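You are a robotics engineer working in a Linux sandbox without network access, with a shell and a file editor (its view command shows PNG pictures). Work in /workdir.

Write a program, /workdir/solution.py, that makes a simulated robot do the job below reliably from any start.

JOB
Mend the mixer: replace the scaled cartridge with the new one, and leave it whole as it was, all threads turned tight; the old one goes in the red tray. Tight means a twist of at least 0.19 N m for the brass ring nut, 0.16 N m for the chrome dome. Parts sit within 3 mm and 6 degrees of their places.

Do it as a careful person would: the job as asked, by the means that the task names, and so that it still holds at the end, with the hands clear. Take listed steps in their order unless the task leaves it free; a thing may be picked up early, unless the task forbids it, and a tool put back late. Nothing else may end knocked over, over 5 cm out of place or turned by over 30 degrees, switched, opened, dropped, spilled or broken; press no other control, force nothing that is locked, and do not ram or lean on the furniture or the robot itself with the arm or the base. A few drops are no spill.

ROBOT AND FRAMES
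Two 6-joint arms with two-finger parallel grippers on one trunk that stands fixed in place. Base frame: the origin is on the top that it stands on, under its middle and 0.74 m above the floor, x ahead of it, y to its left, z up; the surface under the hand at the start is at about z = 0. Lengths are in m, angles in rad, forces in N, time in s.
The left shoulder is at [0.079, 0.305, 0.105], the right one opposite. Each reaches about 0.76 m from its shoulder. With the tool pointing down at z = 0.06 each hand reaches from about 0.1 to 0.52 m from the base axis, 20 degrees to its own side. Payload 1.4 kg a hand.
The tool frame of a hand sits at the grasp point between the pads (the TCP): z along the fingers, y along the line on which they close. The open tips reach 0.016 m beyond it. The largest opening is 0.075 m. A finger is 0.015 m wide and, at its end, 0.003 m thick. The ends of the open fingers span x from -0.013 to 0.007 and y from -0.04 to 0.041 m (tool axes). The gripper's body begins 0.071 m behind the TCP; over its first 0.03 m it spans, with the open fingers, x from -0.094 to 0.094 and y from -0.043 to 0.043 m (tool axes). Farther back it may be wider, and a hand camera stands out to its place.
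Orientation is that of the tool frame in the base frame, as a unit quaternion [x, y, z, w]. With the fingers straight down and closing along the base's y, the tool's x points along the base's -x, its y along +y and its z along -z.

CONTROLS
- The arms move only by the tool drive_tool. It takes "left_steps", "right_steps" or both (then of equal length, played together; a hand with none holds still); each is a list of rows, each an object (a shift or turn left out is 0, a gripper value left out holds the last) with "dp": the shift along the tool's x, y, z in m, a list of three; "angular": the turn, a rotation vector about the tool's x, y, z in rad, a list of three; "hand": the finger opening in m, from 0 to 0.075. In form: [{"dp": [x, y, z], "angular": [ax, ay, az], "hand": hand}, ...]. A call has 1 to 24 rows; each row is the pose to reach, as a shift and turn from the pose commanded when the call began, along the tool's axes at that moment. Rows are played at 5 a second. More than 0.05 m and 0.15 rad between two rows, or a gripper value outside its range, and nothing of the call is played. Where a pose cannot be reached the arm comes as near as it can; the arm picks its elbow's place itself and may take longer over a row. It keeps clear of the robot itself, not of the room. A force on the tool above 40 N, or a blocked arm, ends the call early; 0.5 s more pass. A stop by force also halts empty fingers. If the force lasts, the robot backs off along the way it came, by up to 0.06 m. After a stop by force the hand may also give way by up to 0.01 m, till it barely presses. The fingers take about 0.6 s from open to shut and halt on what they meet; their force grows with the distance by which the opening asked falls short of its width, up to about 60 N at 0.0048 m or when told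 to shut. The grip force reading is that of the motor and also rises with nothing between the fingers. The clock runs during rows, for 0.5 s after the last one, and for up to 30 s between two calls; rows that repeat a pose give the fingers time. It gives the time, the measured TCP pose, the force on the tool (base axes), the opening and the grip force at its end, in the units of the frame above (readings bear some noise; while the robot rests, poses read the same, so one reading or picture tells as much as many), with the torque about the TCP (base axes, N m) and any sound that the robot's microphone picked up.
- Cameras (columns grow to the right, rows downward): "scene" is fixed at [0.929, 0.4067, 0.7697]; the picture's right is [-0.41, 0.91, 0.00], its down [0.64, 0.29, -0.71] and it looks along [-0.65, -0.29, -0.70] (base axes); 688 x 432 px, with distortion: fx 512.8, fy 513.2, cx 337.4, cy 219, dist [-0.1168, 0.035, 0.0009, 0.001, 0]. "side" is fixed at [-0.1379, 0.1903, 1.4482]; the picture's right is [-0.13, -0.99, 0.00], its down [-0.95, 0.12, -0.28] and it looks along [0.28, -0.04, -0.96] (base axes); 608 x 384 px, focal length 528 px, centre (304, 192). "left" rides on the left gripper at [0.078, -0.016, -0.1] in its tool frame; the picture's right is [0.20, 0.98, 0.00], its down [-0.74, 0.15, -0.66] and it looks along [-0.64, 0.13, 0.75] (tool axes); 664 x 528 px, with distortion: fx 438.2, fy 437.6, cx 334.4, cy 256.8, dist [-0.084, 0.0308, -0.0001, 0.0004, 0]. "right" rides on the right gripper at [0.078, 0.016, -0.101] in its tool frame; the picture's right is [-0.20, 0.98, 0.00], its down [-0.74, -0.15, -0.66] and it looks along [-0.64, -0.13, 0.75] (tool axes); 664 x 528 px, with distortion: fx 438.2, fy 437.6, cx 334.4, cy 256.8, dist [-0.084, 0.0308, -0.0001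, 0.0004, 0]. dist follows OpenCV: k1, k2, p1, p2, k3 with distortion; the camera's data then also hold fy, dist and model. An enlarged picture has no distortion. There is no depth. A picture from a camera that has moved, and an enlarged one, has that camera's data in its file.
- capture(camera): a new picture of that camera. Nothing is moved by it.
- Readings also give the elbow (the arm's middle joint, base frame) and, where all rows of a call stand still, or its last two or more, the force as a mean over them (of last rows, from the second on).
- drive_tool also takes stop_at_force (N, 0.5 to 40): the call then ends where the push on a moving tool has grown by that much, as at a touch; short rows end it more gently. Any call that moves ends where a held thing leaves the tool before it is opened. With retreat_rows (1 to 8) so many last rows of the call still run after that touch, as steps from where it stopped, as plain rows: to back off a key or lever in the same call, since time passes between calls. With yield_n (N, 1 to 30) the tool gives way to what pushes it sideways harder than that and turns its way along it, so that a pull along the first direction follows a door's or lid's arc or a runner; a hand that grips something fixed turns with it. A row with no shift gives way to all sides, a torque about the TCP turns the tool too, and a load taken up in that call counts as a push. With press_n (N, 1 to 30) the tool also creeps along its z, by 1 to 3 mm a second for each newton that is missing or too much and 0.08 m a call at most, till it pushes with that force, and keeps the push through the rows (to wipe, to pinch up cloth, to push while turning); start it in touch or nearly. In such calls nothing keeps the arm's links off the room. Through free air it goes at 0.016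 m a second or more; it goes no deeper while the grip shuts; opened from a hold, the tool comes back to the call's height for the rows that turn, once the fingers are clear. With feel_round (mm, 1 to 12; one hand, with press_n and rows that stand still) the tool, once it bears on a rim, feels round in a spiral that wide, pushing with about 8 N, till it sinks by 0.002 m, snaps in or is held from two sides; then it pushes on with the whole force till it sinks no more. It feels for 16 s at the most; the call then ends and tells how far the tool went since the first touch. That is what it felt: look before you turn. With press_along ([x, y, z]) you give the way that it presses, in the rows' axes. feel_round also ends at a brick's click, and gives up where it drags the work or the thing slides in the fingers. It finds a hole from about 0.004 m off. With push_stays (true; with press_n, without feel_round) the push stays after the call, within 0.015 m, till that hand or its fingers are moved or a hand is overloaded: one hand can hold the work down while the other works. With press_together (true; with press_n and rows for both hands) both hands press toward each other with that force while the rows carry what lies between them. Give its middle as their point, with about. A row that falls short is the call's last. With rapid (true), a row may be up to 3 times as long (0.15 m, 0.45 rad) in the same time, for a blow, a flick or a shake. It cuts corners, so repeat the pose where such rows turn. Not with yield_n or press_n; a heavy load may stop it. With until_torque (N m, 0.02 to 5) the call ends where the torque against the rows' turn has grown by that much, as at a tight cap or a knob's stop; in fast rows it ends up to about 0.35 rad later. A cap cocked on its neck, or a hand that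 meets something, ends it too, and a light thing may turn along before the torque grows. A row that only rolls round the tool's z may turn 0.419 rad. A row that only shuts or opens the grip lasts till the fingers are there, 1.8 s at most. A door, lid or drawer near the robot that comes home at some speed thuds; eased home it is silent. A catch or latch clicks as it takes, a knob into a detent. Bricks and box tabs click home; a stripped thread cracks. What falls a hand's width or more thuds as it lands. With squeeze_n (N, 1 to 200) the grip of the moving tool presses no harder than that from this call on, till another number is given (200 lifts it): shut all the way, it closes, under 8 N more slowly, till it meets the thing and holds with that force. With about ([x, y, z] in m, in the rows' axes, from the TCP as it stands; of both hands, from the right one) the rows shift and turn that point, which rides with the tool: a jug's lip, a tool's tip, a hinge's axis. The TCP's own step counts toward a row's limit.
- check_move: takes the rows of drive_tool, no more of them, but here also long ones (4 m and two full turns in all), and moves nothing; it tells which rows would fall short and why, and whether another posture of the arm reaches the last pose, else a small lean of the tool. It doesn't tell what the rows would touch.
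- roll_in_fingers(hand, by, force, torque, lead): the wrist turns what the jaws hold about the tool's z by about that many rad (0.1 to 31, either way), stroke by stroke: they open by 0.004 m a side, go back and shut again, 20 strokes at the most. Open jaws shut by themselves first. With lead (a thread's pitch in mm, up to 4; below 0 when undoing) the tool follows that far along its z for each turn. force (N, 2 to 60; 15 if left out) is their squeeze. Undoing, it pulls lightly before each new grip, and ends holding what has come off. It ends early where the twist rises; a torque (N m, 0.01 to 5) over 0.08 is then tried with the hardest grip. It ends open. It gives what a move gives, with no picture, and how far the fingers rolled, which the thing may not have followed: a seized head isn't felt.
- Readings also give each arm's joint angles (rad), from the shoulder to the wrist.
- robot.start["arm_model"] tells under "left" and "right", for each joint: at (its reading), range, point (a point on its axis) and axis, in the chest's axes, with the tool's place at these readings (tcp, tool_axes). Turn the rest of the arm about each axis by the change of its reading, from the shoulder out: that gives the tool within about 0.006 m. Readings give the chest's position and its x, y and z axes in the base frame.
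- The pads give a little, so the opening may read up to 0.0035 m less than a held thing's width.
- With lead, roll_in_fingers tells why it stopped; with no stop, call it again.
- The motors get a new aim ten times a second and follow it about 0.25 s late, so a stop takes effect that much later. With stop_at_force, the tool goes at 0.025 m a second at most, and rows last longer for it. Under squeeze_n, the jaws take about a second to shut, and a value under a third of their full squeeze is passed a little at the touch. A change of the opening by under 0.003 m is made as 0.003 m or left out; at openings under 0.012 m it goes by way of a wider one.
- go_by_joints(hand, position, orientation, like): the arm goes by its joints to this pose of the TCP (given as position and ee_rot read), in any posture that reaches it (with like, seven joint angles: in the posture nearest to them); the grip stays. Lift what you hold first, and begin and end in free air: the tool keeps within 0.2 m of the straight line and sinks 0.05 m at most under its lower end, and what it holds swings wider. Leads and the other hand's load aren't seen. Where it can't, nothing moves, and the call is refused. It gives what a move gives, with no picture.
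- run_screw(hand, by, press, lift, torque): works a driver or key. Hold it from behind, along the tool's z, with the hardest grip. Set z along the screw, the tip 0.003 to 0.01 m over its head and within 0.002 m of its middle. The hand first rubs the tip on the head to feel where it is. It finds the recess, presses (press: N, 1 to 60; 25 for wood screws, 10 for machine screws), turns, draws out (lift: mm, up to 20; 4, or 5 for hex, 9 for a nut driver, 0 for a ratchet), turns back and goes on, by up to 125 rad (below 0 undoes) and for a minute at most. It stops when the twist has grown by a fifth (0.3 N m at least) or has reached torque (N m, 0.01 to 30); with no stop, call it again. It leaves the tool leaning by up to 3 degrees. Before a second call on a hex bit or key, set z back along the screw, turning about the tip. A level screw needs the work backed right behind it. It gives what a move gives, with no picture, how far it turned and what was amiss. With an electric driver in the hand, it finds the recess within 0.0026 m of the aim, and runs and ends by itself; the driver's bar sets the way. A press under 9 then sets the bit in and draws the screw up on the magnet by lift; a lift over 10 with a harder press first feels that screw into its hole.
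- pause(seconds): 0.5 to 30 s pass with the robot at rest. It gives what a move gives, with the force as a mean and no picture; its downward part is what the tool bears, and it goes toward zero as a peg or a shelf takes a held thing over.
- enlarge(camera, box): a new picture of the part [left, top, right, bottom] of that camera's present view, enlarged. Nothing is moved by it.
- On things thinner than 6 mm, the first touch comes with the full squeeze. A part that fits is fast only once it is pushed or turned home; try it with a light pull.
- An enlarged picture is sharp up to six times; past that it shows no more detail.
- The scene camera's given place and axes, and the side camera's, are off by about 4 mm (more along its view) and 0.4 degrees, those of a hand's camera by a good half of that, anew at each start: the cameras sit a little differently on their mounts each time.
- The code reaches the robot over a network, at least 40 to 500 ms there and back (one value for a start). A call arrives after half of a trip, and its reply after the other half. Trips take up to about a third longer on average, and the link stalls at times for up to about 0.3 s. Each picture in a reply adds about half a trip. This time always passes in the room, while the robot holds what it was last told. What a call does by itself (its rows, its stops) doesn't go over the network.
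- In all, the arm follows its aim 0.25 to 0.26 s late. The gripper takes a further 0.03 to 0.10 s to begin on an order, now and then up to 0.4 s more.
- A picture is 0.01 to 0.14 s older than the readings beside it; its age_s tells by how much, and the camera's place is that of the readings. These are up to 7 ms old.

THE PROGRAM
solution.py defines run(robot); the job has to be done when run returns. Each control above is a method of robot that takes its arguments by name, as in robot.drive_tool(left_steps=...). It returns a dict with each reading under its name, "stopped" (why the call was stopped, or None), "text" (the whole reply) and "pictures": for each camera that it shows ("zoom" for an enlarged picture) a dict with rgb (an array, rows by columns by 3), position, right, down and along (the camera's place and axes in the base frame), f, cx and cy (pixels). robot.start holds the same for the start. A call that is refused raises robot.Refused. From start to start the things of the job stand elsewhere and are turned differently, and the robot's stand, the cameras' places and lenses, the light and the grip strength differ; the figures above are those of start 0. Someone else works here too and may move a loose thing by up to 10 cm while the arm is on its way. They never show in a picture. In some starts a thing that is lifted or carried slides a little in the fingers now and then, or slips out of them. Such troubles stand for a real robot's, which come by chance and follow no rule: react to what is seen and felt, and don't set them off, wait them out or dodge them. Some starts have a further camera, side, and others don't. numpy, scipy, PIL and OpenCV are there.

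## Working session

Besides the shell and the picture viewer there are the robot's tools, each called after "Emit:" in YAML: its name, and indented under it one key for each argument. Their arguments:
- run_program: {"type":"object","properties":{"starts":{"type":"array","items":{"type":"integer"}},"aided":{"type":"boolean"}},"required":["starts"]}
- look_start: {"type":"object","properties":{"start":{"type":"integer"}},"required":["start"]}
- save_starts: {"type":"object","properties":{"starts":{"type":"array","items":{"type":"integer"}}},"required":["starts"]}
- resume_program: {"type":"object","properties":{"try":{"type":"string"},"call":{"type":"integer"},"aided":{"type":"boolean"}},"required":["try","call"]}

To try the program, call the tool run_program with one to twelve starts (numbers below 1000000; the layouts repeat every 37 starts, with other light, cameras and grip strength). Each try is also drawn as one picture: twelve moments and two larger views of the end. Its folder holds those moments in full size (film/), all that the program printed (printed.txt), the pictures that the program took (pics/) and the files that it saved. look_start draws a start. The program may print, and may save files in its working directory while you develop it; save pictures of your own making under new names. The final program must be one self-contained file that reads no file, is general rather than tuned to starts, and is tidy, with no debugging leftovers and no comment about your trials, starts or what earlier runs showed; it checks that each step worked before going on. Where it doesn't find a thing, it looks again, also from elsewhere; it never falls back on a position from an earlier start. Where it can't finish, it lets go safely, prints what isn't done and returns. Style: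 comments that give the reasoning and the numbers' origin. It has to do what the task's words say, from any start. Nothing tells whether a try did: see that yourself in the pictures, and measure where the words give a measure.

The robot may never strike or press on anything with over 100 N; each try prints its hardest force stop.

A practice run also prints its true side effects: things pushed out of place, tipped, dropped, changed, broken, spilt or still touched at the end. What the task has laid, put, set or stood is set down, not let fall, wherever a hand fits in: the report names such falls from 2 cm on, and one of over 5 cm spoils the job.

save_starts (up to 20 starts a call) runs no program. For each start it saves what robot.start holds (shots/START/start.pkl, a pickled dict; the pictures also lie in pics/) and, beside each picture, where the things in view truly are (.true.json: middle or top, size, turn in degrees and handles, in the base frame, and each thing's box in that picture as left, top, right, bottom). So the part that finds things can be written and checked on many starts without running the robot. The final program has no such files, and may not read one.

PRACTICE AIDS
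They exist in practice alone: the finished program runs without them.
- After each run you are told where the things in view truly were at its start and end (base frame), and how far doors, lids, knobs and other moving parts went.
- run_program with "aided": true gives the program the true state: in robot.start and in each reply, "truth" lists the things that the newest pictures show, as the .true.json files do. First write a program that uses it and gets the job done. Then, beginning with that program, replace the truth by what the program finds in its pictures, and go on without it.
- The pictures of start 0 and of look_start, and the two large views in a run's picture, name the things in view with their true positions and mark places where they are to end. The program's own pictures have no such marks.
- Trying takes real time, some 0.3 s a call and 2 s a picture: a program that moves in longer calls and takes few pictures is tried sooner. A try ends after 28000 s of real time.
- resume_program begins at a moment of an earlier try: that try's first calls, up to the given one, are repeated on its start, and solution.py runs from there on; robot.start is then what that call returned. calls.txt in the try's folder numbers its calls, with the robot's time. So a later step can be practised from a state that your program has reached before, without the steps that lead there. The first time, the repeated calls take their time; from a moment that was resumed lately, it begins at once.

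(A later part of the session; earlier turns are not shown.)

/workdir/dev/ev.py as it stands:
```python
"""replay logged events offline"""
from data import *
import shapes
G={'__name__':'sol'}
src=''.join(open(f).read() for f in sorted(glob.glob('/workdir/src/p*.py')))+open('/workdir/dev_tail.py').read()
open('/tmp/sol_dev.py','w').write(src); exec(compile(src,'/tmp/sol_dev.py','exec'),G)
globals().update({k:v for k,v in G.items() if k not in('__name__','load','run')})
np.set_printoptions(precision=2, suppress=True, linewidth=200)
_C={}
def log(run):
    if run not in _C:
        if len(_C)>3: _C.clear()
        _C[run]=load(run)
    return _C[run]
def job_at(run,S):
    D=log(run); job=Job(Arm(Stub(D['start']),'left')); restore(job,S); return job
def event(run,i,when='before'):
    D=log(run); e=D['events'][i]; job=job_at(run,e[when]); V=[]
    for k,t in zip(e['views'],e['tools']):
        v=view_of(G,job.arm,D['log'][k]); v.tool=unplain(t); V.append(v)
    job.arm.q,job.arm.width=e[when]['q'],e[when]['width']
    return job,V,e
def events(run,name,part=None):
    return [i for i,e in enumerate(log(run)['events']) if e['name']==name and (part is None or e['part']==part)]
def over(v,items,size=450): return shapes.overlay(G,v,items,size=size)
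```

Emit:
run_program:
  starts: [160,161,162,163,164,165,166,167,168,169,170,171]
  aided: true

```text
start 160: the program ran to its end; ended at 1060 s after 633 calls; force stops 0; side effects: none; picture: runs/044_start160/film.png
truly, at the start (base frame, m): new cartridge middle [0.228, 0.402, 0.047], turned -3.0 degrees; chrome dome middle [0.335, 0.195, 0.126], turned -180.0 degrees; tap lever middle [0.299, 0.195, 0.152], turned -180.0 degrees; scrap top [0.36, 0.345, 0.014], turned -90.0 degrees; red tray middle [0.36, 0.345, 0.023], turned -90.0 degrees; basin mixer middle [0.317, 0.195, 0.064], turned -180.0 degrees; tap board middle [0.32, 0.12, 0.005], turned -90.0 degrees; basin mixer leaflet middle [0.574, -0.143, 0.133], turned -87.0 degrees; yellow t-shirt middle [0.49, 0.532, 0.022], its own corners (two of the hem, then the upper outer ends) [[0.513, 0.481, 0.003], [0.484, 0.536, 0.002], [0.552, 0.564, 0.001], [0.375, 0.488, 0.002]], the middle of its top edge [0.455, 0.577, 0.002], 22% lying open
truly, at the end (base frame, m): new cartridge middle [0.336, 0.194, 0.113], turned 180.0 degrees; chrome dome middle [0.335, 0.195, 0.126], turned 5.0 degrees; tap lever middle [0.299, 0.195, 0.152], turned 180.0 degrees; scaled cartridge middle [0.361, 0.344, 0.051], turned -164.0 degrees; scrap top [0.36, 0.345, 0.014], turned -90.0 degrees; basin mixer middle [0.317, 0.195, 0.064], turned 180.0 degrees; tap board middle [0.32, 0.12, 0.005], turned -90.0 degrees; basin mixer leaflet middle [0.574, -0.143, 0.133], turned -87.0 degrees; red tray middle [0.36, 0.345, 0.023], turned -90.0 degrees; yellow t-shirt middle [0.49, 0.532, 0.022], its own corners (two of the hem, then the upper outer ends) [[0.513, 0.481, 0.003], [0.484, 0.536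, 0.002], [0.552, 0.564, 0.001], [0.375, 0.488, 0.002]], the middle of its top edge [0.455, 0.577, 0.002], 22% lying open
Trying again, because a move ended early: stopped in row 7 (left hand): the held thing left the tool; the commanded pose is now the measured one.
Trying again, because a move ended early: stopped in row 4 (left hand): the held thing left the tool; the commanded pose is now the measured one.
The mixer is mended.
calls 633 views 74 real 1333 cpu 62

start 161: the program ran to its end; ended at 380 s after 227 calls; force stops 0; side effects: none; picture: runs/044_start161/film.png
truly, at the start (base frame, m): new cartridge middle [0.237, 0.396, 0.047], turned 41.0 degrees; chrome dome middle [0.335, 0.195, 0.126], turned -180.0 degrees; tap lever middle [0.299, 0.195, 0.152], turned -180.0 degrees; scrap top [0.36, 0.345, 0.014], turned -90.0 degrees; red tray middle [0.36, 0.345, 0.023], turned -90.0 degrees; basin mixer middle [0.317, 0.195, 0.064], turned -180.0 degrees; basin mixer leaflet middle [0.593, -0.21, 0.133], turned -94.0 degrees; tap board middle [0.32, 0.12, 0.005], turned -90.0 degrees; yellow t-shirt middle [0.49, 0.532, 0.022], its own corners (two of the hem, then the upper outer ends) [[0.513, 0.481, 0.003], [0.484, 0.536, 0.002], [0.552, 0.564, 0.001], [0.375, 0.488, 0.002]], the middle of its top edge [0.455, 0.577, 0.002], 22% lying open
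truly, at the end (base frame, m): new cartridge middle [0.237, 0.396, 0.047], turned 41.0 degrees; chrome dome middle [0.335, 0.195, 0.126], turned -180.0 degrees; tap lever middle [0.299, 0.195, 0.152], turned -180.0 degrees; scrap top [0.36, 0.345, 0.014], turned -90.0 degrees; basin mixer middle [0.317, 0.195, 0.064], turned -180.0 degrees; tap board middle [0.32, 0.12, 0.005], turned -90.0 degrees; red tray middle [0.36, 0.345, 0.023], turned -90.0 degrees; basin mixer leaflet middle [0.593, -0.21, 0.133], turned -94.0 degrees
EXC Trying again, because unsupported operand type(s) for -: 'float' and 'NoneType'.
EXC Trying again, because 'NoneType' object is not subscriptable.
EXC Trying again, because 'NoneType' object is not subscriptable.
EXC Trying again, because 'NoneType' object is not subscriptable.
EXC Trying again, because 'NoneType' object is not subscriptable.
EXC Trying again, because 'NoneType' object is not subscriptable.
The left arm stopped, because one step gave trouble time and again.
Trying again, because the red tray is not to be seen.
Trying again, because the mixer is not to be seen on the board.
Trying again, because the mixer is not to be seen on the board.
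Trying again, because the red tray is not to be seen.
Trying again, because the red tray is not to be seen.
Trying again, because the red tray is not to be seen.
The right arm stopped, because one step gave trouble time and again.
Not done: remove the lever, remove the chrome dome, remove the ring nut, remove the scaled cartridge, fit the new cartridge, fit the ring nut, fit the chrome dome, fit the lever
calls 227 views 95 real 447 cpu 68

start 162: the program ran to its end; ended at 758 s after 473 calls; force stops 0; side effects: none; picture: runs/044_start162/film.png
truly, at the start (base frame, m): new cartridge middle [0.211, 0.398, 0.047], turned 95.0 degrees; chrome dome middle [0.335, 0.195, 0.126], turned -180.0 degrees; tap lever middle [0.299, 0.195, 0.152], turned -180.0 degrees; scrap top [0.36, 0.345, 0.014], turned -90.0 degrees; red tray middle [0.36, 0.345, 0.023], turned -90.0 degrees; basin mixer middle [0.317, 0.195, 0.064], turned -180.0 degrees; basin mixer leaflet middle [0.586, -0.187, 0.133], turned -95.0 degrees; tap board middle [0.32, 0.12, 0.005], turned -90.0 degrees; yellow t-shirt middle [0.49, 0.532, 0.022], its own corners (two of the hem, then the upper outer ends) [[0.513, 0.481, 0.003], [0.484, 0.536, 0.002], [0.552, 0.564, 0.001], [0.375, 0.488, 0.002]], the middle of its top edge [0.455, 0.577, 0.002], 22% lying open
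truly, at the end (base frame, m): new cartridge middle [0.335, 0.194, 0.113], turned 179.0 degrees; chrome dome middle [0.335, 0.195, 0.126], turned 18.0 degrees; tap lever middle [0.299, 0.194, 0.152], turned -179.0 degrees; scaled cartridge middle [0.36, 0.343, 0.051], turned -166.0 degrees; scrap top [0.36, 0.345, 0.014], turned -90.0 degrees; basin mixer middle [0.317, 0.195, 0.064], turned 180.0 degrees; tap board middle [0.32, 0.12, 0.005], turned -90.0 degrees; basin mixer leaflet middle [0.586, -0.187, 0.133], turned -95.0 degrees; red tray middle [0.36, 0.345, 0.023], turned -90.0 degrees; yellow t-shirt middle [0.49, 0.532, 0.022], its own corners (two of the hem, then the upper outer ends) [[0.513, 0.481, 0.003], [0.484, 0.536, 0.002], [0.552, 0.564, 0.001], [0.375, 0.488, 0.002]], the middle of its top edge [0.455, 0.577, 0.002], 22% lying open
The mixer is mended.
calls 473 views 48 real 1026 cpu 37

start 163: the program ran to its end; ended at 934 s after 490 calls; force stops 0; side effects: none; picture: runs/044_start163/film.png
truly, at the start (base frame, m): new cartridge middle [0.229, 0.461, 0.047], turned 88.0 degrees; chrome dome middle [0.382, 0.247, 0.126], turned 161.0 degrees; tap lever middle [0.348, 0.259, 0.152], turned 161.0 degrees; scrap top [0.36, 0.445, 0.014], turned -90.0 degrees; red tray middle [0.36, 0.445, 0.023], turned -90.0 degrees; basin mixer middle [0.365, 0.253, 0.064], turned 161.0 degrees; tap board middle [0.32, 0.22, 0.005], turned -90.0 degrees; basin mixer leaflet middle [0.585, -0.119, 0.133], turned -86.0 degrees; yellow t-shirt middle [0.49, 0.632, 0.022], its own corners (two of the hem, then the upper outer ends) [[0.513, 0.581, 0.003], [0.484, 0.636, 0.002], [0.552, 0.664, 0.001], [0.375, 0.588, 0.002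]], the middle of its top edge [0.455, 0.677, 0.002], 22% lying open; iron middle [0.741, -0.52, 0.196], turned -90.0 degrees; iron heat dial middle [0.742, -0.535, 0.199], turned to 0.0 degrees (shut 0.0, open 270.0)
truly, at the end (base frame, m): new cartridge middle [0.383, 0.246, 0.113], turned 162.0 degrees; chrome dome middle [0.382, 0.247, 0.126], turned 152.0 degrees; tap lever middle [0.348, 0.258, 0.152], turned 162.0 degrees; scaled cartridge middle [0.363, 0.444, 0.051], turned -150.0 degrees; scrap top [0.36, 0.445, 0.014], turned -90.0 degrees; basin mixer middle [0.365, 0.253, 0.064], turned 161.0 degrees; tap board middle [0.32, 0.22, 0.005], turned -90.0 degrees; basin mixer leaflet middle [0.585, -0.119, 0.133], turned -86.0 degrees; red tray middle [0.36, 0.445, 0.023], turned -90.0 degrees; iron middle [0.741, -0.52, 0.196], turned -90.0 degrees; iron heat dial middle [0.742, -0.535, 0.199], turned to 0.0 degrees (shut 0.0, open 270.0); yellow t-shirt middle [0.49, 0.632, 0.022], its own corners (two of the hem, then the upper outer ends) [[0.513, 0.581, 0.003], [0.484, 0.636, 0.002], [0.552, 0.664, 0.001], [0.375, 0.588, 0.002]], the middle of its top edge [0.455, 0.677, 0.002], 22% lying open
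truly, parts that move: iron heat dial turns from 0 (shut) to 270 (open) degrees: 0 at the start, 0 to 0 on the way, 0 at the end
The mixer is mended.
calls 490 views 50 real 1247 cpu 37

start 164: the program ran to its end; ended at 828 s after 488 calls; force stops 0; side effects: none; picture: runs/044_start164/film.png
truly, at the start (base frame, m): new cartridge middle [0.131, 0.407, 0.018], turned -91.0 degrees; chrome dome middle [0.382, 0.247, 0.126], turned 161.0 degrees; tap lever middle [0.348, 0.259, 0.152], turned 161.0 degrees; scrap top [0.36, 0.445, 0.014], turned -90.0 degrees; red tray middle [0.36, 0.445, 0.023], turned -90.0 degrees; basin mixer middle [0.365, 0.253, 0.064], turned 161.0 degrees; tap board middle [0.32, 0.22, 0.005], turned -90.0 degrees; basin mixer leaflet middle [0.603, -0.1, 0.133], turned -87.0 degrees; yellow t-shirt middle [0.49, 0.632, 0.022], its own corners (two of the hem, then the upper outer ends) [[0.513, 0.581, 0.003], [0.484, 0.636, 0.002], [0.552, 0.664, 0.001], [0.375, 0.588, 0.002]], the middle of its top edge [0.455, 0.677, 0.002], 22% lying open; iron middle [0.741, -0.52, 0.196], turned -90.0 degrees; iron heat dial middle [0.742, -0.535, 0.199], turned to 0.0 degrees (shut 0.0, open 270.0)
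truly, at the end (base frame, m): new cartridge middle [0.382, 0.246, 0.113], turned 162.0 degrees; chrome dome middle [0.382, 0.247, 0.126], turned 173.0 degrees; tap lever middle [0.348, 0.258, 0.152], turned 162.0 degrees; scaled cartridge middle [0.362, 0.446, 0.051], turned -150.0 degrees; scrap top [0.36, 0.445, 0.014], turned -90.0 degrees; basin mixer middle [0.365, 0.253, 0.064], turned 161.0 degrees; tap board middle [0.32, 0.22, 0.005], turned -90.0 degrees; red tray middle [0.36, 0.445, 0.023], turned -90.0 degrees; basin mixer leaflet middle [0.603, -0.1, 0.133], turned -87.0 degrees; iron middle [0.741, -0.52, 0.196], turned -90.0 degrees; iron heat dial middle [0.742, -0.535, 0.199], turned to 0.0 degrees (shut 0.0, open 270.0); yellow t-shirt middle [0.49, 0.632, 0.022], its own corners (two of the hem, then the upper outer ends) [[0.513, 0.581, 0.003], [0.484, 0.636, 0.002], [0.552, 0.664, 0.001], [0.375, 0.588, 0.002]], the middle of its top edge [0.455, 0.677, 0.002], 22% lying open
truly, parts that move: iron heat dial turns from 0 (shut) to 270 (open) degrees: 0 at the start, 0 to 0 on the way, 0 at the end
The mixer is mended.
calls 488 views 43 real 1093 cpu 32

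start 165: the program ran to its end; ended at 776 s after 462 calls; force stops 0; side effects: none; picture: runs/044_start165/film.png
truly, at the start (base frame, m): new cartridge middle [0.211, 0.374, 0.047], turned -80.0 degrees; chrome dome middle [0.335, 0.195, 0.126], turned -180.0 degrees; tap lever middle [0.299, 0.195, 0.152], turned -180.0 degrees; scrap top [0.36, 0.345, 0.014], turned -90.0 degrees; red tray middle [0.36, 0.345, 0.023], turned -90.0 degrees; basin mixer middle [0.317, 0.195, 0.064], turned -180.0 degrees; basin mixer leaflet middle [0.579, -0.181, 0.133], turned -88.0 degrees; tap board middle [0.32, 0.12, 0.005], turned -90.0 degrees; yellow t-shirt middle [0.49, 0.532, 0.022], its own corners (two of the hem, then the upper outer ends) [[0.513, 0.481, 0.003], [0.484, 0.536, 0.002], [0.552, 0.564, 0.001], [0.375, 0.488, 0.002]], the middle of its top edge [0.455, 0.577, 0.002], 22% lying open
truly, at the end (base frame, m): new cartridge middle [0.335, 0.194, 0.113], turned -180.0 degrees; chrome dome middle [0.335, 0.195, 0.126], turned 152.0 degrees; tap lever middle [0.298, 0.194, 0.152], turned -179.0 degrees; scaled cartridge middle [0.358, 0.344, 0.051], turned -166.0 degrees; scrap top [0.36, 0.345, 0.014], turned -90.0 degrees; basin mixer middle [0.317, 0.195, 0.064], turned 180.0 degrees; tap board middle [0.32, 0.12, 0.005], turned -90.0 degrees; basin mixer leaflet middle [0.579, -0.181, 0.133], turned -88.0 degrees; red tray middle [0.36, 0.345, 0.023], turned -90.0 degrees; yellow t-shirt middle [0.49, 0.532, 0.022], its own corners (two of the hem, then the upper outer ends) [[0.513, 0.481, 0.003], [0.484, 0.536, 0.002], [0.552, 0.564, 0.001], [0.375, 0.488, 0.002]], the middle of its top edge [0.455, 0.577, 0.002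], 22% lying open
The mixer is mended.
calls 462 views 50 real 1050 cpu 40

start 166: the program ran to its end; ended at 1008 s after 555 calls; force stops 0; side effects: none; picture: runs/044_start166/film.png
truly, at the start (base frame, m): new cartridge middle [0.133, 0.26, 0.017], turned -95.0 degrees; chrome dome middle [0.335, 0.195, 0.126], turned -180.0 degrees; tap lever middle [0.299, 0.195, 0.152], turned -180.0 degrees; scrap top [0.36, 0.345, 0.014], turned -90.0 degrees; red tray middle [0.36, 0.345, 0.023], turned -90.0 degrees; basin mixer middle [0.317, 0.195, 0.064], turned -180.0 degrees; tap board middle [0.32, 0.12, 0.005], turned -90.0 degrees; basin mixer leaflet middle [0.608, -0.173, 0.133], turned -90.0 degrees; yellow t-shirt middle [0.49, 0.532, 0.022], its own corners (two of the hem, then the upper outer ends) [[0.513, 0.481, 0.003], [0.484, 0.536, 0.002], [0.552, 0.564, 0.001], [0.375, 0.488, 0.002]], the middle of its top edge [0.455, 0.577, 0.002], 22% lying open
truly, at the end (base frame, m): new cartridge middle [0.336, 0.195, 0.113], turned 180.0 degrees; chrome dome middle [0.335, 0.196, 0.126], turned 21.0 degrees; tap lever middle [0.299, 0.194, 0.152], turned -178.0 degrees; scaled cartridge middle [0.364, 0.347, 0.051], turned -165.0 degrees; scrap top [0.36, 0.345, 0.014], turned -90.0 degrees; basin mixer middle [0.317, 0.196, 0.064], turned 180.0 degrees; tap board middle [0.32, 0.12, 0.005], turned -90.0 degrees; basin mixer leaflet middle [0.608, -0.173, 0.133], turned -90.0 degrees; red tray middle [0.36, 0.345, 0.023], turned -90.0 degrees; yellow t-shirt middle [0.49, 0.532, 0.022], its own corners (two of the hem, then the upper outer ends) [[0.513, 0.481, 0.003], [0.484, 0.536, 0.002], [0.552, 0.564, 0.001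], [0.375, 0.488, 0.002]], the middle of its top edge [0.455, 0.577, 0.002], 22% lying open
The mixer is mended.
calls 555 views 58 real 1286 cpu 51

start 167: the program ran to its end; ended at 768 s after 440 calls; force stops 0; side effects: none; picture: runs/044_start167/film.png
truly, at the start (base frame, m): new cartridge middle [0.214, 0.402, 0.047], turned -84.0 degrees; chrome dome middle [0.335, 0.195, 0.126], turned -180.0 degrees; tap lever middle [0.299, 0.195, 0.152], turned -180.0 degrees; scrap top [0.36, 0.345, 0.014], turned -90.0 degrees; red tray middle [0.36, 0.345, 0.023], turned -90.0 degrees; basin mixer middle [0.317, 0.195, 0.064], turned -180.0 degrees; basin mixer leaflet middle [0.593, -0.227, 0.133], turned -93.0 degrees; tap board middle [0.32, 0.12, 0.005], turned -90.0 degrees; yellow t-shirt middle [0.49, 0.532, 0.022], its own corners (two of the hem, then the upper outer ends) [[0.513, 0.481, 0.003], [0.484, 0.536, 0.002], [0.552, 0.564, 0.001], [0.375, 0.488, 0.002]], the middle of its top edge [0.455, 0.577, 0.002], 22% lying open
truly, at the end (base frame, m): new cartridge middle [0.335, 0.194, 0.113], turned 179.0 degrees; chrome dome middle [0.335, 0.195, 0.126], turned -10.0 degrees; tap lever middle [0.298, 0.195, 0.152], turned 179.0 degrees; scaled cartridge middle [0.361, 0.339, 0.051], turned -166.0 degrees; scrap top [0.36, 0.345, 0.014], turned -90.0 degrees; basin mixer middle [0.317, 0.195, 0.064], turned 180.0 degrees; tap board middle [0.32, 0.12, 0.005], turned -90.0 degrees; basin mixer leaflet middle [0.593, -0.227, 0.133], turned -93.0 degrees; red tray middle [0.36, 0.345, 0.023], turned -90.0 degrees; yellow t-shirt middle [0.49, 0.532, 0.022], its own corners (two of the hem, then the upper outer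 ends) [[0.513, 0.481, 0.003], [0.484, 0.536, 0.002], [0.552, 0.564, 0.001], [0.375, 0.488, 0.002]], the middle of its top edge [0.455, 0.577, 0.002], 22% lying open
The mixer is mended.
calls 440 views 45 real 1033 cpu 36

start 168: the program ran to its end; ended at 734 s after 440 calls; force stops 0; side effects: none; picture: runs/044_start168/film.png
truly, at the start (base frame, m): new cartridge middle [0.217, 0.384, 0.047], turned -91.0 degrees; chrome dome middle [0.335, 0.195, 0.126], turned -180.0 degrees; tap lever middle [0.299, 0.195, 0.152], turned -180.0 degrees; scrap top [0.36, 0.345, 0.014], turned -90.0 degrees; red tray middle [0.36, 0.345, 0.023], turned -90.0 degrees; basin mixer middle [0.317, 0.195, 0.064], turned -180.0 degrees; basin mixer leaflet middle [0.601, -0.219, 0.133], turned -93.0 degrees; tap board middle [0.32, 0.12, 0.005], turned -90.0 degrees; yellow t-shirt middle [0.49, 0.532, 0.022], its own corners (two of the hem, then the upper outer ends) [[0.513, 0.481, 0.003], [0.484, 0.536, 0.002], [0.552, 0.564, 0.001], [0.375, 0.488, 0.002]], the middle of its top edge [0.455, 0.577, 0.002], 22% lying open
truly, at the end (base frame, m): new cartridge middle [0.334, 0.193, 0.113], turned 180.0 degrees; chrome dome middle [0.335, 0.195, 0.126], turned 12.0 degrees; tap lever middle [0.298, 0.194, 0.152], turned -180.0 degrees; scaled cartridge middle [0.361, 0.343, 0.051], turned -165.0 degrees; scrap top [0.36, 0.345, 0.014], turned -90.0 degrees; basin mixer middle [0.317, 0.195, 0.064], turned 180.0 degrees; tap board middle [0.32, 0.12, 0.005], turned -90.0 degrees; basin mixer leaflet middle [0.601, -0.219, 0.133], turned -93.0 degrees; red tray middle [0.36, 0.345, 0.023], turned -90.0 degrees; yellow t-shirt middle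 [0.49, 0.532, 0.022], its own corners (two of the hem, then the upper outer ends) [[0.513, 0.481, 0.003], [0.484, 0.536, 0.002], [0.552, 0.564, 0.001], [0.375, 0.488, 0.002]], the middle of its top edge [0.455, 0.577, 0.002], 22% lying open
The mixer is mended.
calls 440 views 42 real 1016 cpu 29

start 169: the program ran to its end; ended at 874 s after 510 calls; force stops 0; side effects: none; picture: runs/044_start169/film.png
truly, at the start (base frame, m): new cartridge middle [0.14, 0.441, 0.018], turned -91.0 degrees; chrome dome middle [0.382, 0.247, 0.126], turned 161.0 degrees; tap lever middle [0.348, 0.259, 0.152], turned 161.0 degrees; scrap top [0.36, 0.445, 0.014], turned -90.0 degrees; red tray middle [0.36, 0.445, 0.023], turned -90.0 degrees; basin mixer middle [0.365, 0.253, 0.064], turned 161.0 degrees; tap board middle [0.32, 0.22, 0.005], turned -90.0 degrees; basin mixer leaflet middle [0.599, -0.066, 0.133], turned -86.0 degrees; yellow t-shirt middle [0.49, 0.632, 0.022], its own corners (two of the hem, then the upper outer ends) [[0.513, 0.581, 0.003], [0.484, 0.636, 0.002], [0.552, 0.664, 0.001], [0.375, 0.588, 0.002]], the middle of its top edge [0.455, 0.677, 0.002], 22% lying open; iron middle [0.741, -0.52, 0.196], turned -90.0 degrees; iron heat dial middle [0.742, -0.535, 0.199], turned to 0.0 degrees (shut 0.0, open 270.0)
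truly, at the end (base frame, m): new cartridge middle [0.382, 0.246, 0.113], turned 161.0 degrees; chrome dome middle [0.382, 0.247, 0.126], turned 171.0 degrees; tap lever middle [0.348, 0.257, 0.152], turned 163.0 degrees; scaled cartridge middle [0.361, 0.444, 0.051], turned -150.0 degrees; scrap top [0.36, 0.445, 0.014], turned -90.0 degrees; basin mixer middle [0.365, 0.253, 0.064], turned 161.0 degrees; tap board middle [0.32, 0.22, 0.005], turned -90.0 degrees; red tray middle [0.36, 0.445, 0.023], turned -90.0 degrees; basin mixer leaflet middle [0.599, -0.066, 0.133], turned -86.0 degrees; iron middle [0.741, -0.52, 0.196], turned -90.0 degrees; iron heat dial middle [0.742, -0.535, 0.199], turned to 0.0 degrees (shut 0.0, open 270.0); yellow t-shirt middle [0.49, 0.632, 0.022], its own corners (two of the hem, then the upper outer ends) [[0.513, 0.581, 0.003], [0.484, 0.636, 0.002], [0.552, 0.664, 0.001], [0.375, 0.588, 0.002]], the middle of its top edge [0.455, 0.677, 0.002], 22% lying open
truly, parts that move: iron heat dial turns from 0 (shut) to 270 (open) degrees: 0 at the start, 0 to 0 on the way, 0 at the end
The mixer is mended.
calls 510 views 46 real 1145 cpu 33

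start 170: the program ran to its end; ended at 909 s after 511 calls; force stops 0; side effects: none; picture: runs/044_start170/film.png
truly, at the start (base frame, m): new cartridge middle [0.221, 0.41, 0.047], turned -140.0 degrees; chrome dome middle [0.335, 0.195, 0.126], turned -180.0 degrees; tap lever middle [0.299, 0.195, 0.152], turned -180.0 degrees; scrap top [0.36, 0.345, 0.014], turned -90.0 degrees; red tray middle [0.36, 0.345, 0.023], turned -90.0 degrees; basin mixer middle [0.317, 0.195, 0.064], turned -180.0 degrees; basin mixer leaflet middle [0.577, -0.181, 0.133], turned -93.0 degrees; tap board middle [0.32, 0.12, 0.005], turned -90.0 degrees; yellow t-shirt middle [0.49, 0.532, 0.022], its own corners (two of the hem, then the upper outer ends) [[0.513, 0.481, 0.003], [0.484, 0.536, 0.002], [0.552, 0.564, 0.001], [0.375, 0.488, 0.002]], the middle of its top edge [0.455, 0.577, 0.002], 22% lying open
truly, at the end (base frame, m): new cartridge middle [0.335, 0.193, 0.113], turned -180.0 degrees; chrome dome middle [0.335, 0.194, 0.126], turned 16.0 degrees; tap lever middle [0.299, 0.194, 0.152], turned -180.0 degrees; scaled cartridge middle [0.355, 0.34, 0.051], turned -166.0 degrees; scrap top [0.36, 0.345, 0.014], turned -90.0 degrees; basin mixer middle [0.317, 0.195, 0.064], turned 180.0 degrees; tap board middle [0.32, 0.12, 0.005], turned -90.0 degrees; basin mixer leaflet middle [0.577, -0.181, 0.133], turned -93.0 degrees; red tray middle [0.36, 0.345, 0.023], turned -90.0 degrees; yellow t-shirt middle [0.49, 0.532, 0.022], its own corners (two of the hem, then the upper outer ends) [[0.513, 0.481, 0.003], [0.484, 0.536, 0.002], [0.552, 0.564, 0.001], [0.375, 0.488, 0.002]], the middle of its top edge [0.455, 0.577, 0.002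], 22% lying open
Trying again, because a move ended early: stopped in row 5 (left hand): the held thing left the tool; the commanded pose is now the measured one.
The mixer is mended.
calls 511 views 61 real 1180 cpu 54

start 171: the program ran to its end; ended at 891 s after 463 calls; force stops 0; side effects: none; picture: runs/044_start171/film.png
truly, at the start (base frame, m): new cartridge middle [0.22, 0.384, 0.047], turned 26.0 degrees; chrome dome middle [0.335, 0.195, 0.126], turned -180.0 degrees; tap lever middle [0.299, 0.195, 0.152], turned -180.0 degrees; scrap top [0.36, 0.345, 0.014], turned -90.0 degrees; red tray middle [0.36, 0.345, 0.023], turned -90.0 degrees; basin mixer middle [0.317, 0.195, 0.064], turned -180.0 degrees; basin mixer leaflet middle [0.592, -0.219, 0.133], turned -89.0 degrees; tap board middle [0.32, 0.12, 0.005], turned -90.0 degrees; yellow t-shirt middle [0.49, 0.532, 0.022], its own corners (two of the hem, then the upper outer ends) [[0.513, 0.481, 0.003], [0.484, 0.536, 0.002], [0.552, 0.564, 0.001], [0.375, 0.488, 0.002]], the middle of its top edge [0.455, 0.577, 0.002], 22% lying open
truly, at the end (base frame, m): new cartridge middle [0.335, 0.194, 0.113], turned 180.0 degrees; chrome dome middle [0.335, 0.195, 0.126], turned 16.0 degrees; tap lever middle [0.299, 0.193, 0.152], turned -178.0 degrees; scaled cartridge middle [0.358, 0.343, 0.051], turned -165.0 degrees; scrap top [0.36, 0.345, 0.014], turned -90.0 degrees; basin mixer middle [0.317, 0.195, 0.064], turned 180.0 degrees; tap board middle [0.32, 0.12, 0.005], turned -90.0 degrees; basin mixer leaflet middle [0.592, -0.219, 0.133], turned -89.0 degrees; red tray middle [0.36, 0.345, 0.023], turned -90.0 degrees; yellow t-shirt middle [0.49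, 0.532, 0.022], its own corners (two of the hem, then the upper outer ends) [[0.513, 0.481, 0.003], [0.484, 0.536, 0.002], [0.552, 0.564, 0.001], [0.375, 0.488, 0.002]], the middle of its top edge [0.455, 0.577, 0.002], 22% lying open
The mixer is mended.
calls 463 views 45 real 1150 cpu 35
```

```bash
cd /workdir; head -40 runs/044_start161/notes.txt | cut -c1-200; head -50 runs/044_start161/calls.txt | tr '\n' ';'; cat dev/d48.py
```

```text
[  0] drops {}
[ 16] EXC Traceback (most recent call last):
  File "solution.py", line 2585, in persist
    step(*parts)
    ~~~~^^^^^^^^
  File "solution.py", line 1491, in survey
    views = self.look_for_board()
  File "solution.py", line 1513, in look_for_board
    views += self.look_over(self.foot + AHEAD, 0.3 + 0.05 * seed, 4, seed)
             ~~~~~~~~~~~~~~^^^^^^^^^^^^^^^^^^^^^^^^^^^^^^^^^^^^^^^^^^^^^^^
  File "solution.py", line 1449, in look_over
    return [self.look_from(q) for q in tour(self.arm.q, chosen)]
            ~~~~~~~~~~~~~~^^^
  File "solution.py", line 1469, in look_from
    self.arm.swing(q)
    ~~~~~~~~~~~~~~^^^
  File "solution.py", line 538, in swing
    if all(path(share).p[2] > floor for share in np.linspace(0, 1, 13)):
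       ~~~^^^^^^^^^^^^^^^^^^^^^^^^^^^^^^^^^^^^^^^^^^^^^^^^^^^^^^^^^^^^^
  File "solution.py", line 538, in <genexpr>
    if all(path(share).p[2] > floor for share in np.linspace(0, 1, 13)):
           ~~~~^^^^^^^
  File "solution.py", line 537, in path
    return self.pose_at(start + share * (q - start) - bow)
                                         ~~^~~~~~~
TypeError: unsupported operand type(s) for -: 'float' and 'NoneType'

[ 16]   RECOVER [] w=75.0 z=306 -
[ 16] EXC Traceback (most recent call last):
  File "solution.py", line 2584, in persist
    self.recover()
    ~~~~~~~~~~~~^^
  File "solution.py", line 2695, in new
    r = old(self, *a, **kw)
  File "solution.py", line 2563, in recover
    arm.ease()
    ~~~~~~~~^^
  File "solution.py", line 507, in ease
    self.push(self.pose, rest=1)
    ~~~~~~~~~^^^^^^^^^^^^^^^^^^^
1 1.0 s drive_tool;2 2.6 s drive_tool;3 7.7 s drive_tool;4 7.7 s capture;5 10.0 s drive_tool;6 10.1 s capture;7 12.3 s drive_tool;8 12.4 s capture;9 14.3 s drive_tool;10 14.3 s capture;11 18.0 s drive_tool;12 18.1 s capture;13 20.7 s drive_tool;14 20.8 s capture;15 23.9 s drive_tool;16 23.9 s capture;17 25.1 s drive_tool;18 26.7 s drive_tool;19 32.1 s drive_tool;20 32.2 s capture;21 34.0 s drive_tool;22 34.1 s capture;23 35.8 s drive_tool;24 35.8 s capture;25 38.3 s drive_tool;26 38.4 s capture;27 42.0 s drive_tool;28 42.1 s capture;29 45.1 s drive_tool;30 45.2 s capture;31 47.3 s drive_tool;32 47.3 s capture;33 50.0 s drive_tool;34 50.1 s capture;35 60.8 s drive_tool;36 60.9 s capture;37 63.8 s drive_tool;38 63.9 s capture;39 69.4 s drive_tool;40 71.8 s drive_tool;41 71.8 s capture;42 73.8 s drive_tool;43 73.9 s capture;44 81.0 s drive_tool;45 84.6 s drive_tool;46 84.7 s capture;47 87.4 s drive_tool;48 87.5 s capture;49 89.1 s drive_tool;50 89.2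 s capture;"""replay surveys"""
from ev import *
import os,sys,time
latest={}
for p in sorted(glob.glob('/workdir/runs/0[34]*_start*/log.pkl')):
    r=p.split('/')[-2]
    if r>='033' and os.path.getsize(p)>3e6: latest[r.split('_')[1]]=r
RUNS=sorted(latest.values())
if len(sys.argv)>2: RUNS=sys.argv[2:]
else: RUNS=RUNS[int(sys.argv[1])::2]
class Stop(Exception): pass
for r in RUNS:
    D=log(r); job=Job(Arm(Stub(D['start']),'left')); arm=job.arm; L=iter(D['log'])
    if 'truth' not in D['log'][0] or not D['log'][0]['truth']: continue
    arm.move=lambda *a,**k: None
    job.look_over=lambda m,re,count,seed=0:[view_of(G,arm,next(L)) for _ in range(count)]
    job.look_from=lambda q: view_of(G,arm,next(L))
    shares=[]; oc=calibrate
    G['calibrate']=lambda *a,**k: (shares.append(round(oc(*a,**k),2)),shares[-1])[1]
    def stop(*a): raise Stop
    job.find_tray=stop; t0=time.time()
    try: job.survey()
    except Stop: pass
    except Exception as e: print(r,'EXC',repr(e)); continue
    m=job.mixer.pose; b=job.board.pose
    T={t['name']:t for l in D['log'][:16] for t in (l['truth'] or [])}
    tm=T['basin mixer']; ty=np.radians(tm['yaw']); ax=np.array(tm['centre'])-0.018*heading(ty)
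    rot=turn((ty-m.yaw)*UP); tb=np.array(T['tap board']['centre'])
    print(r[-12:], ((rot@(b.p-m.p))[:2]-(tb-ax)[:2])*1e3, round(np.degrees(wrap(b.yaw-m.yaw+ty+np.pi/2,np.pi)),1), shares[0],shares[1],shares[-1],flush=True)
```

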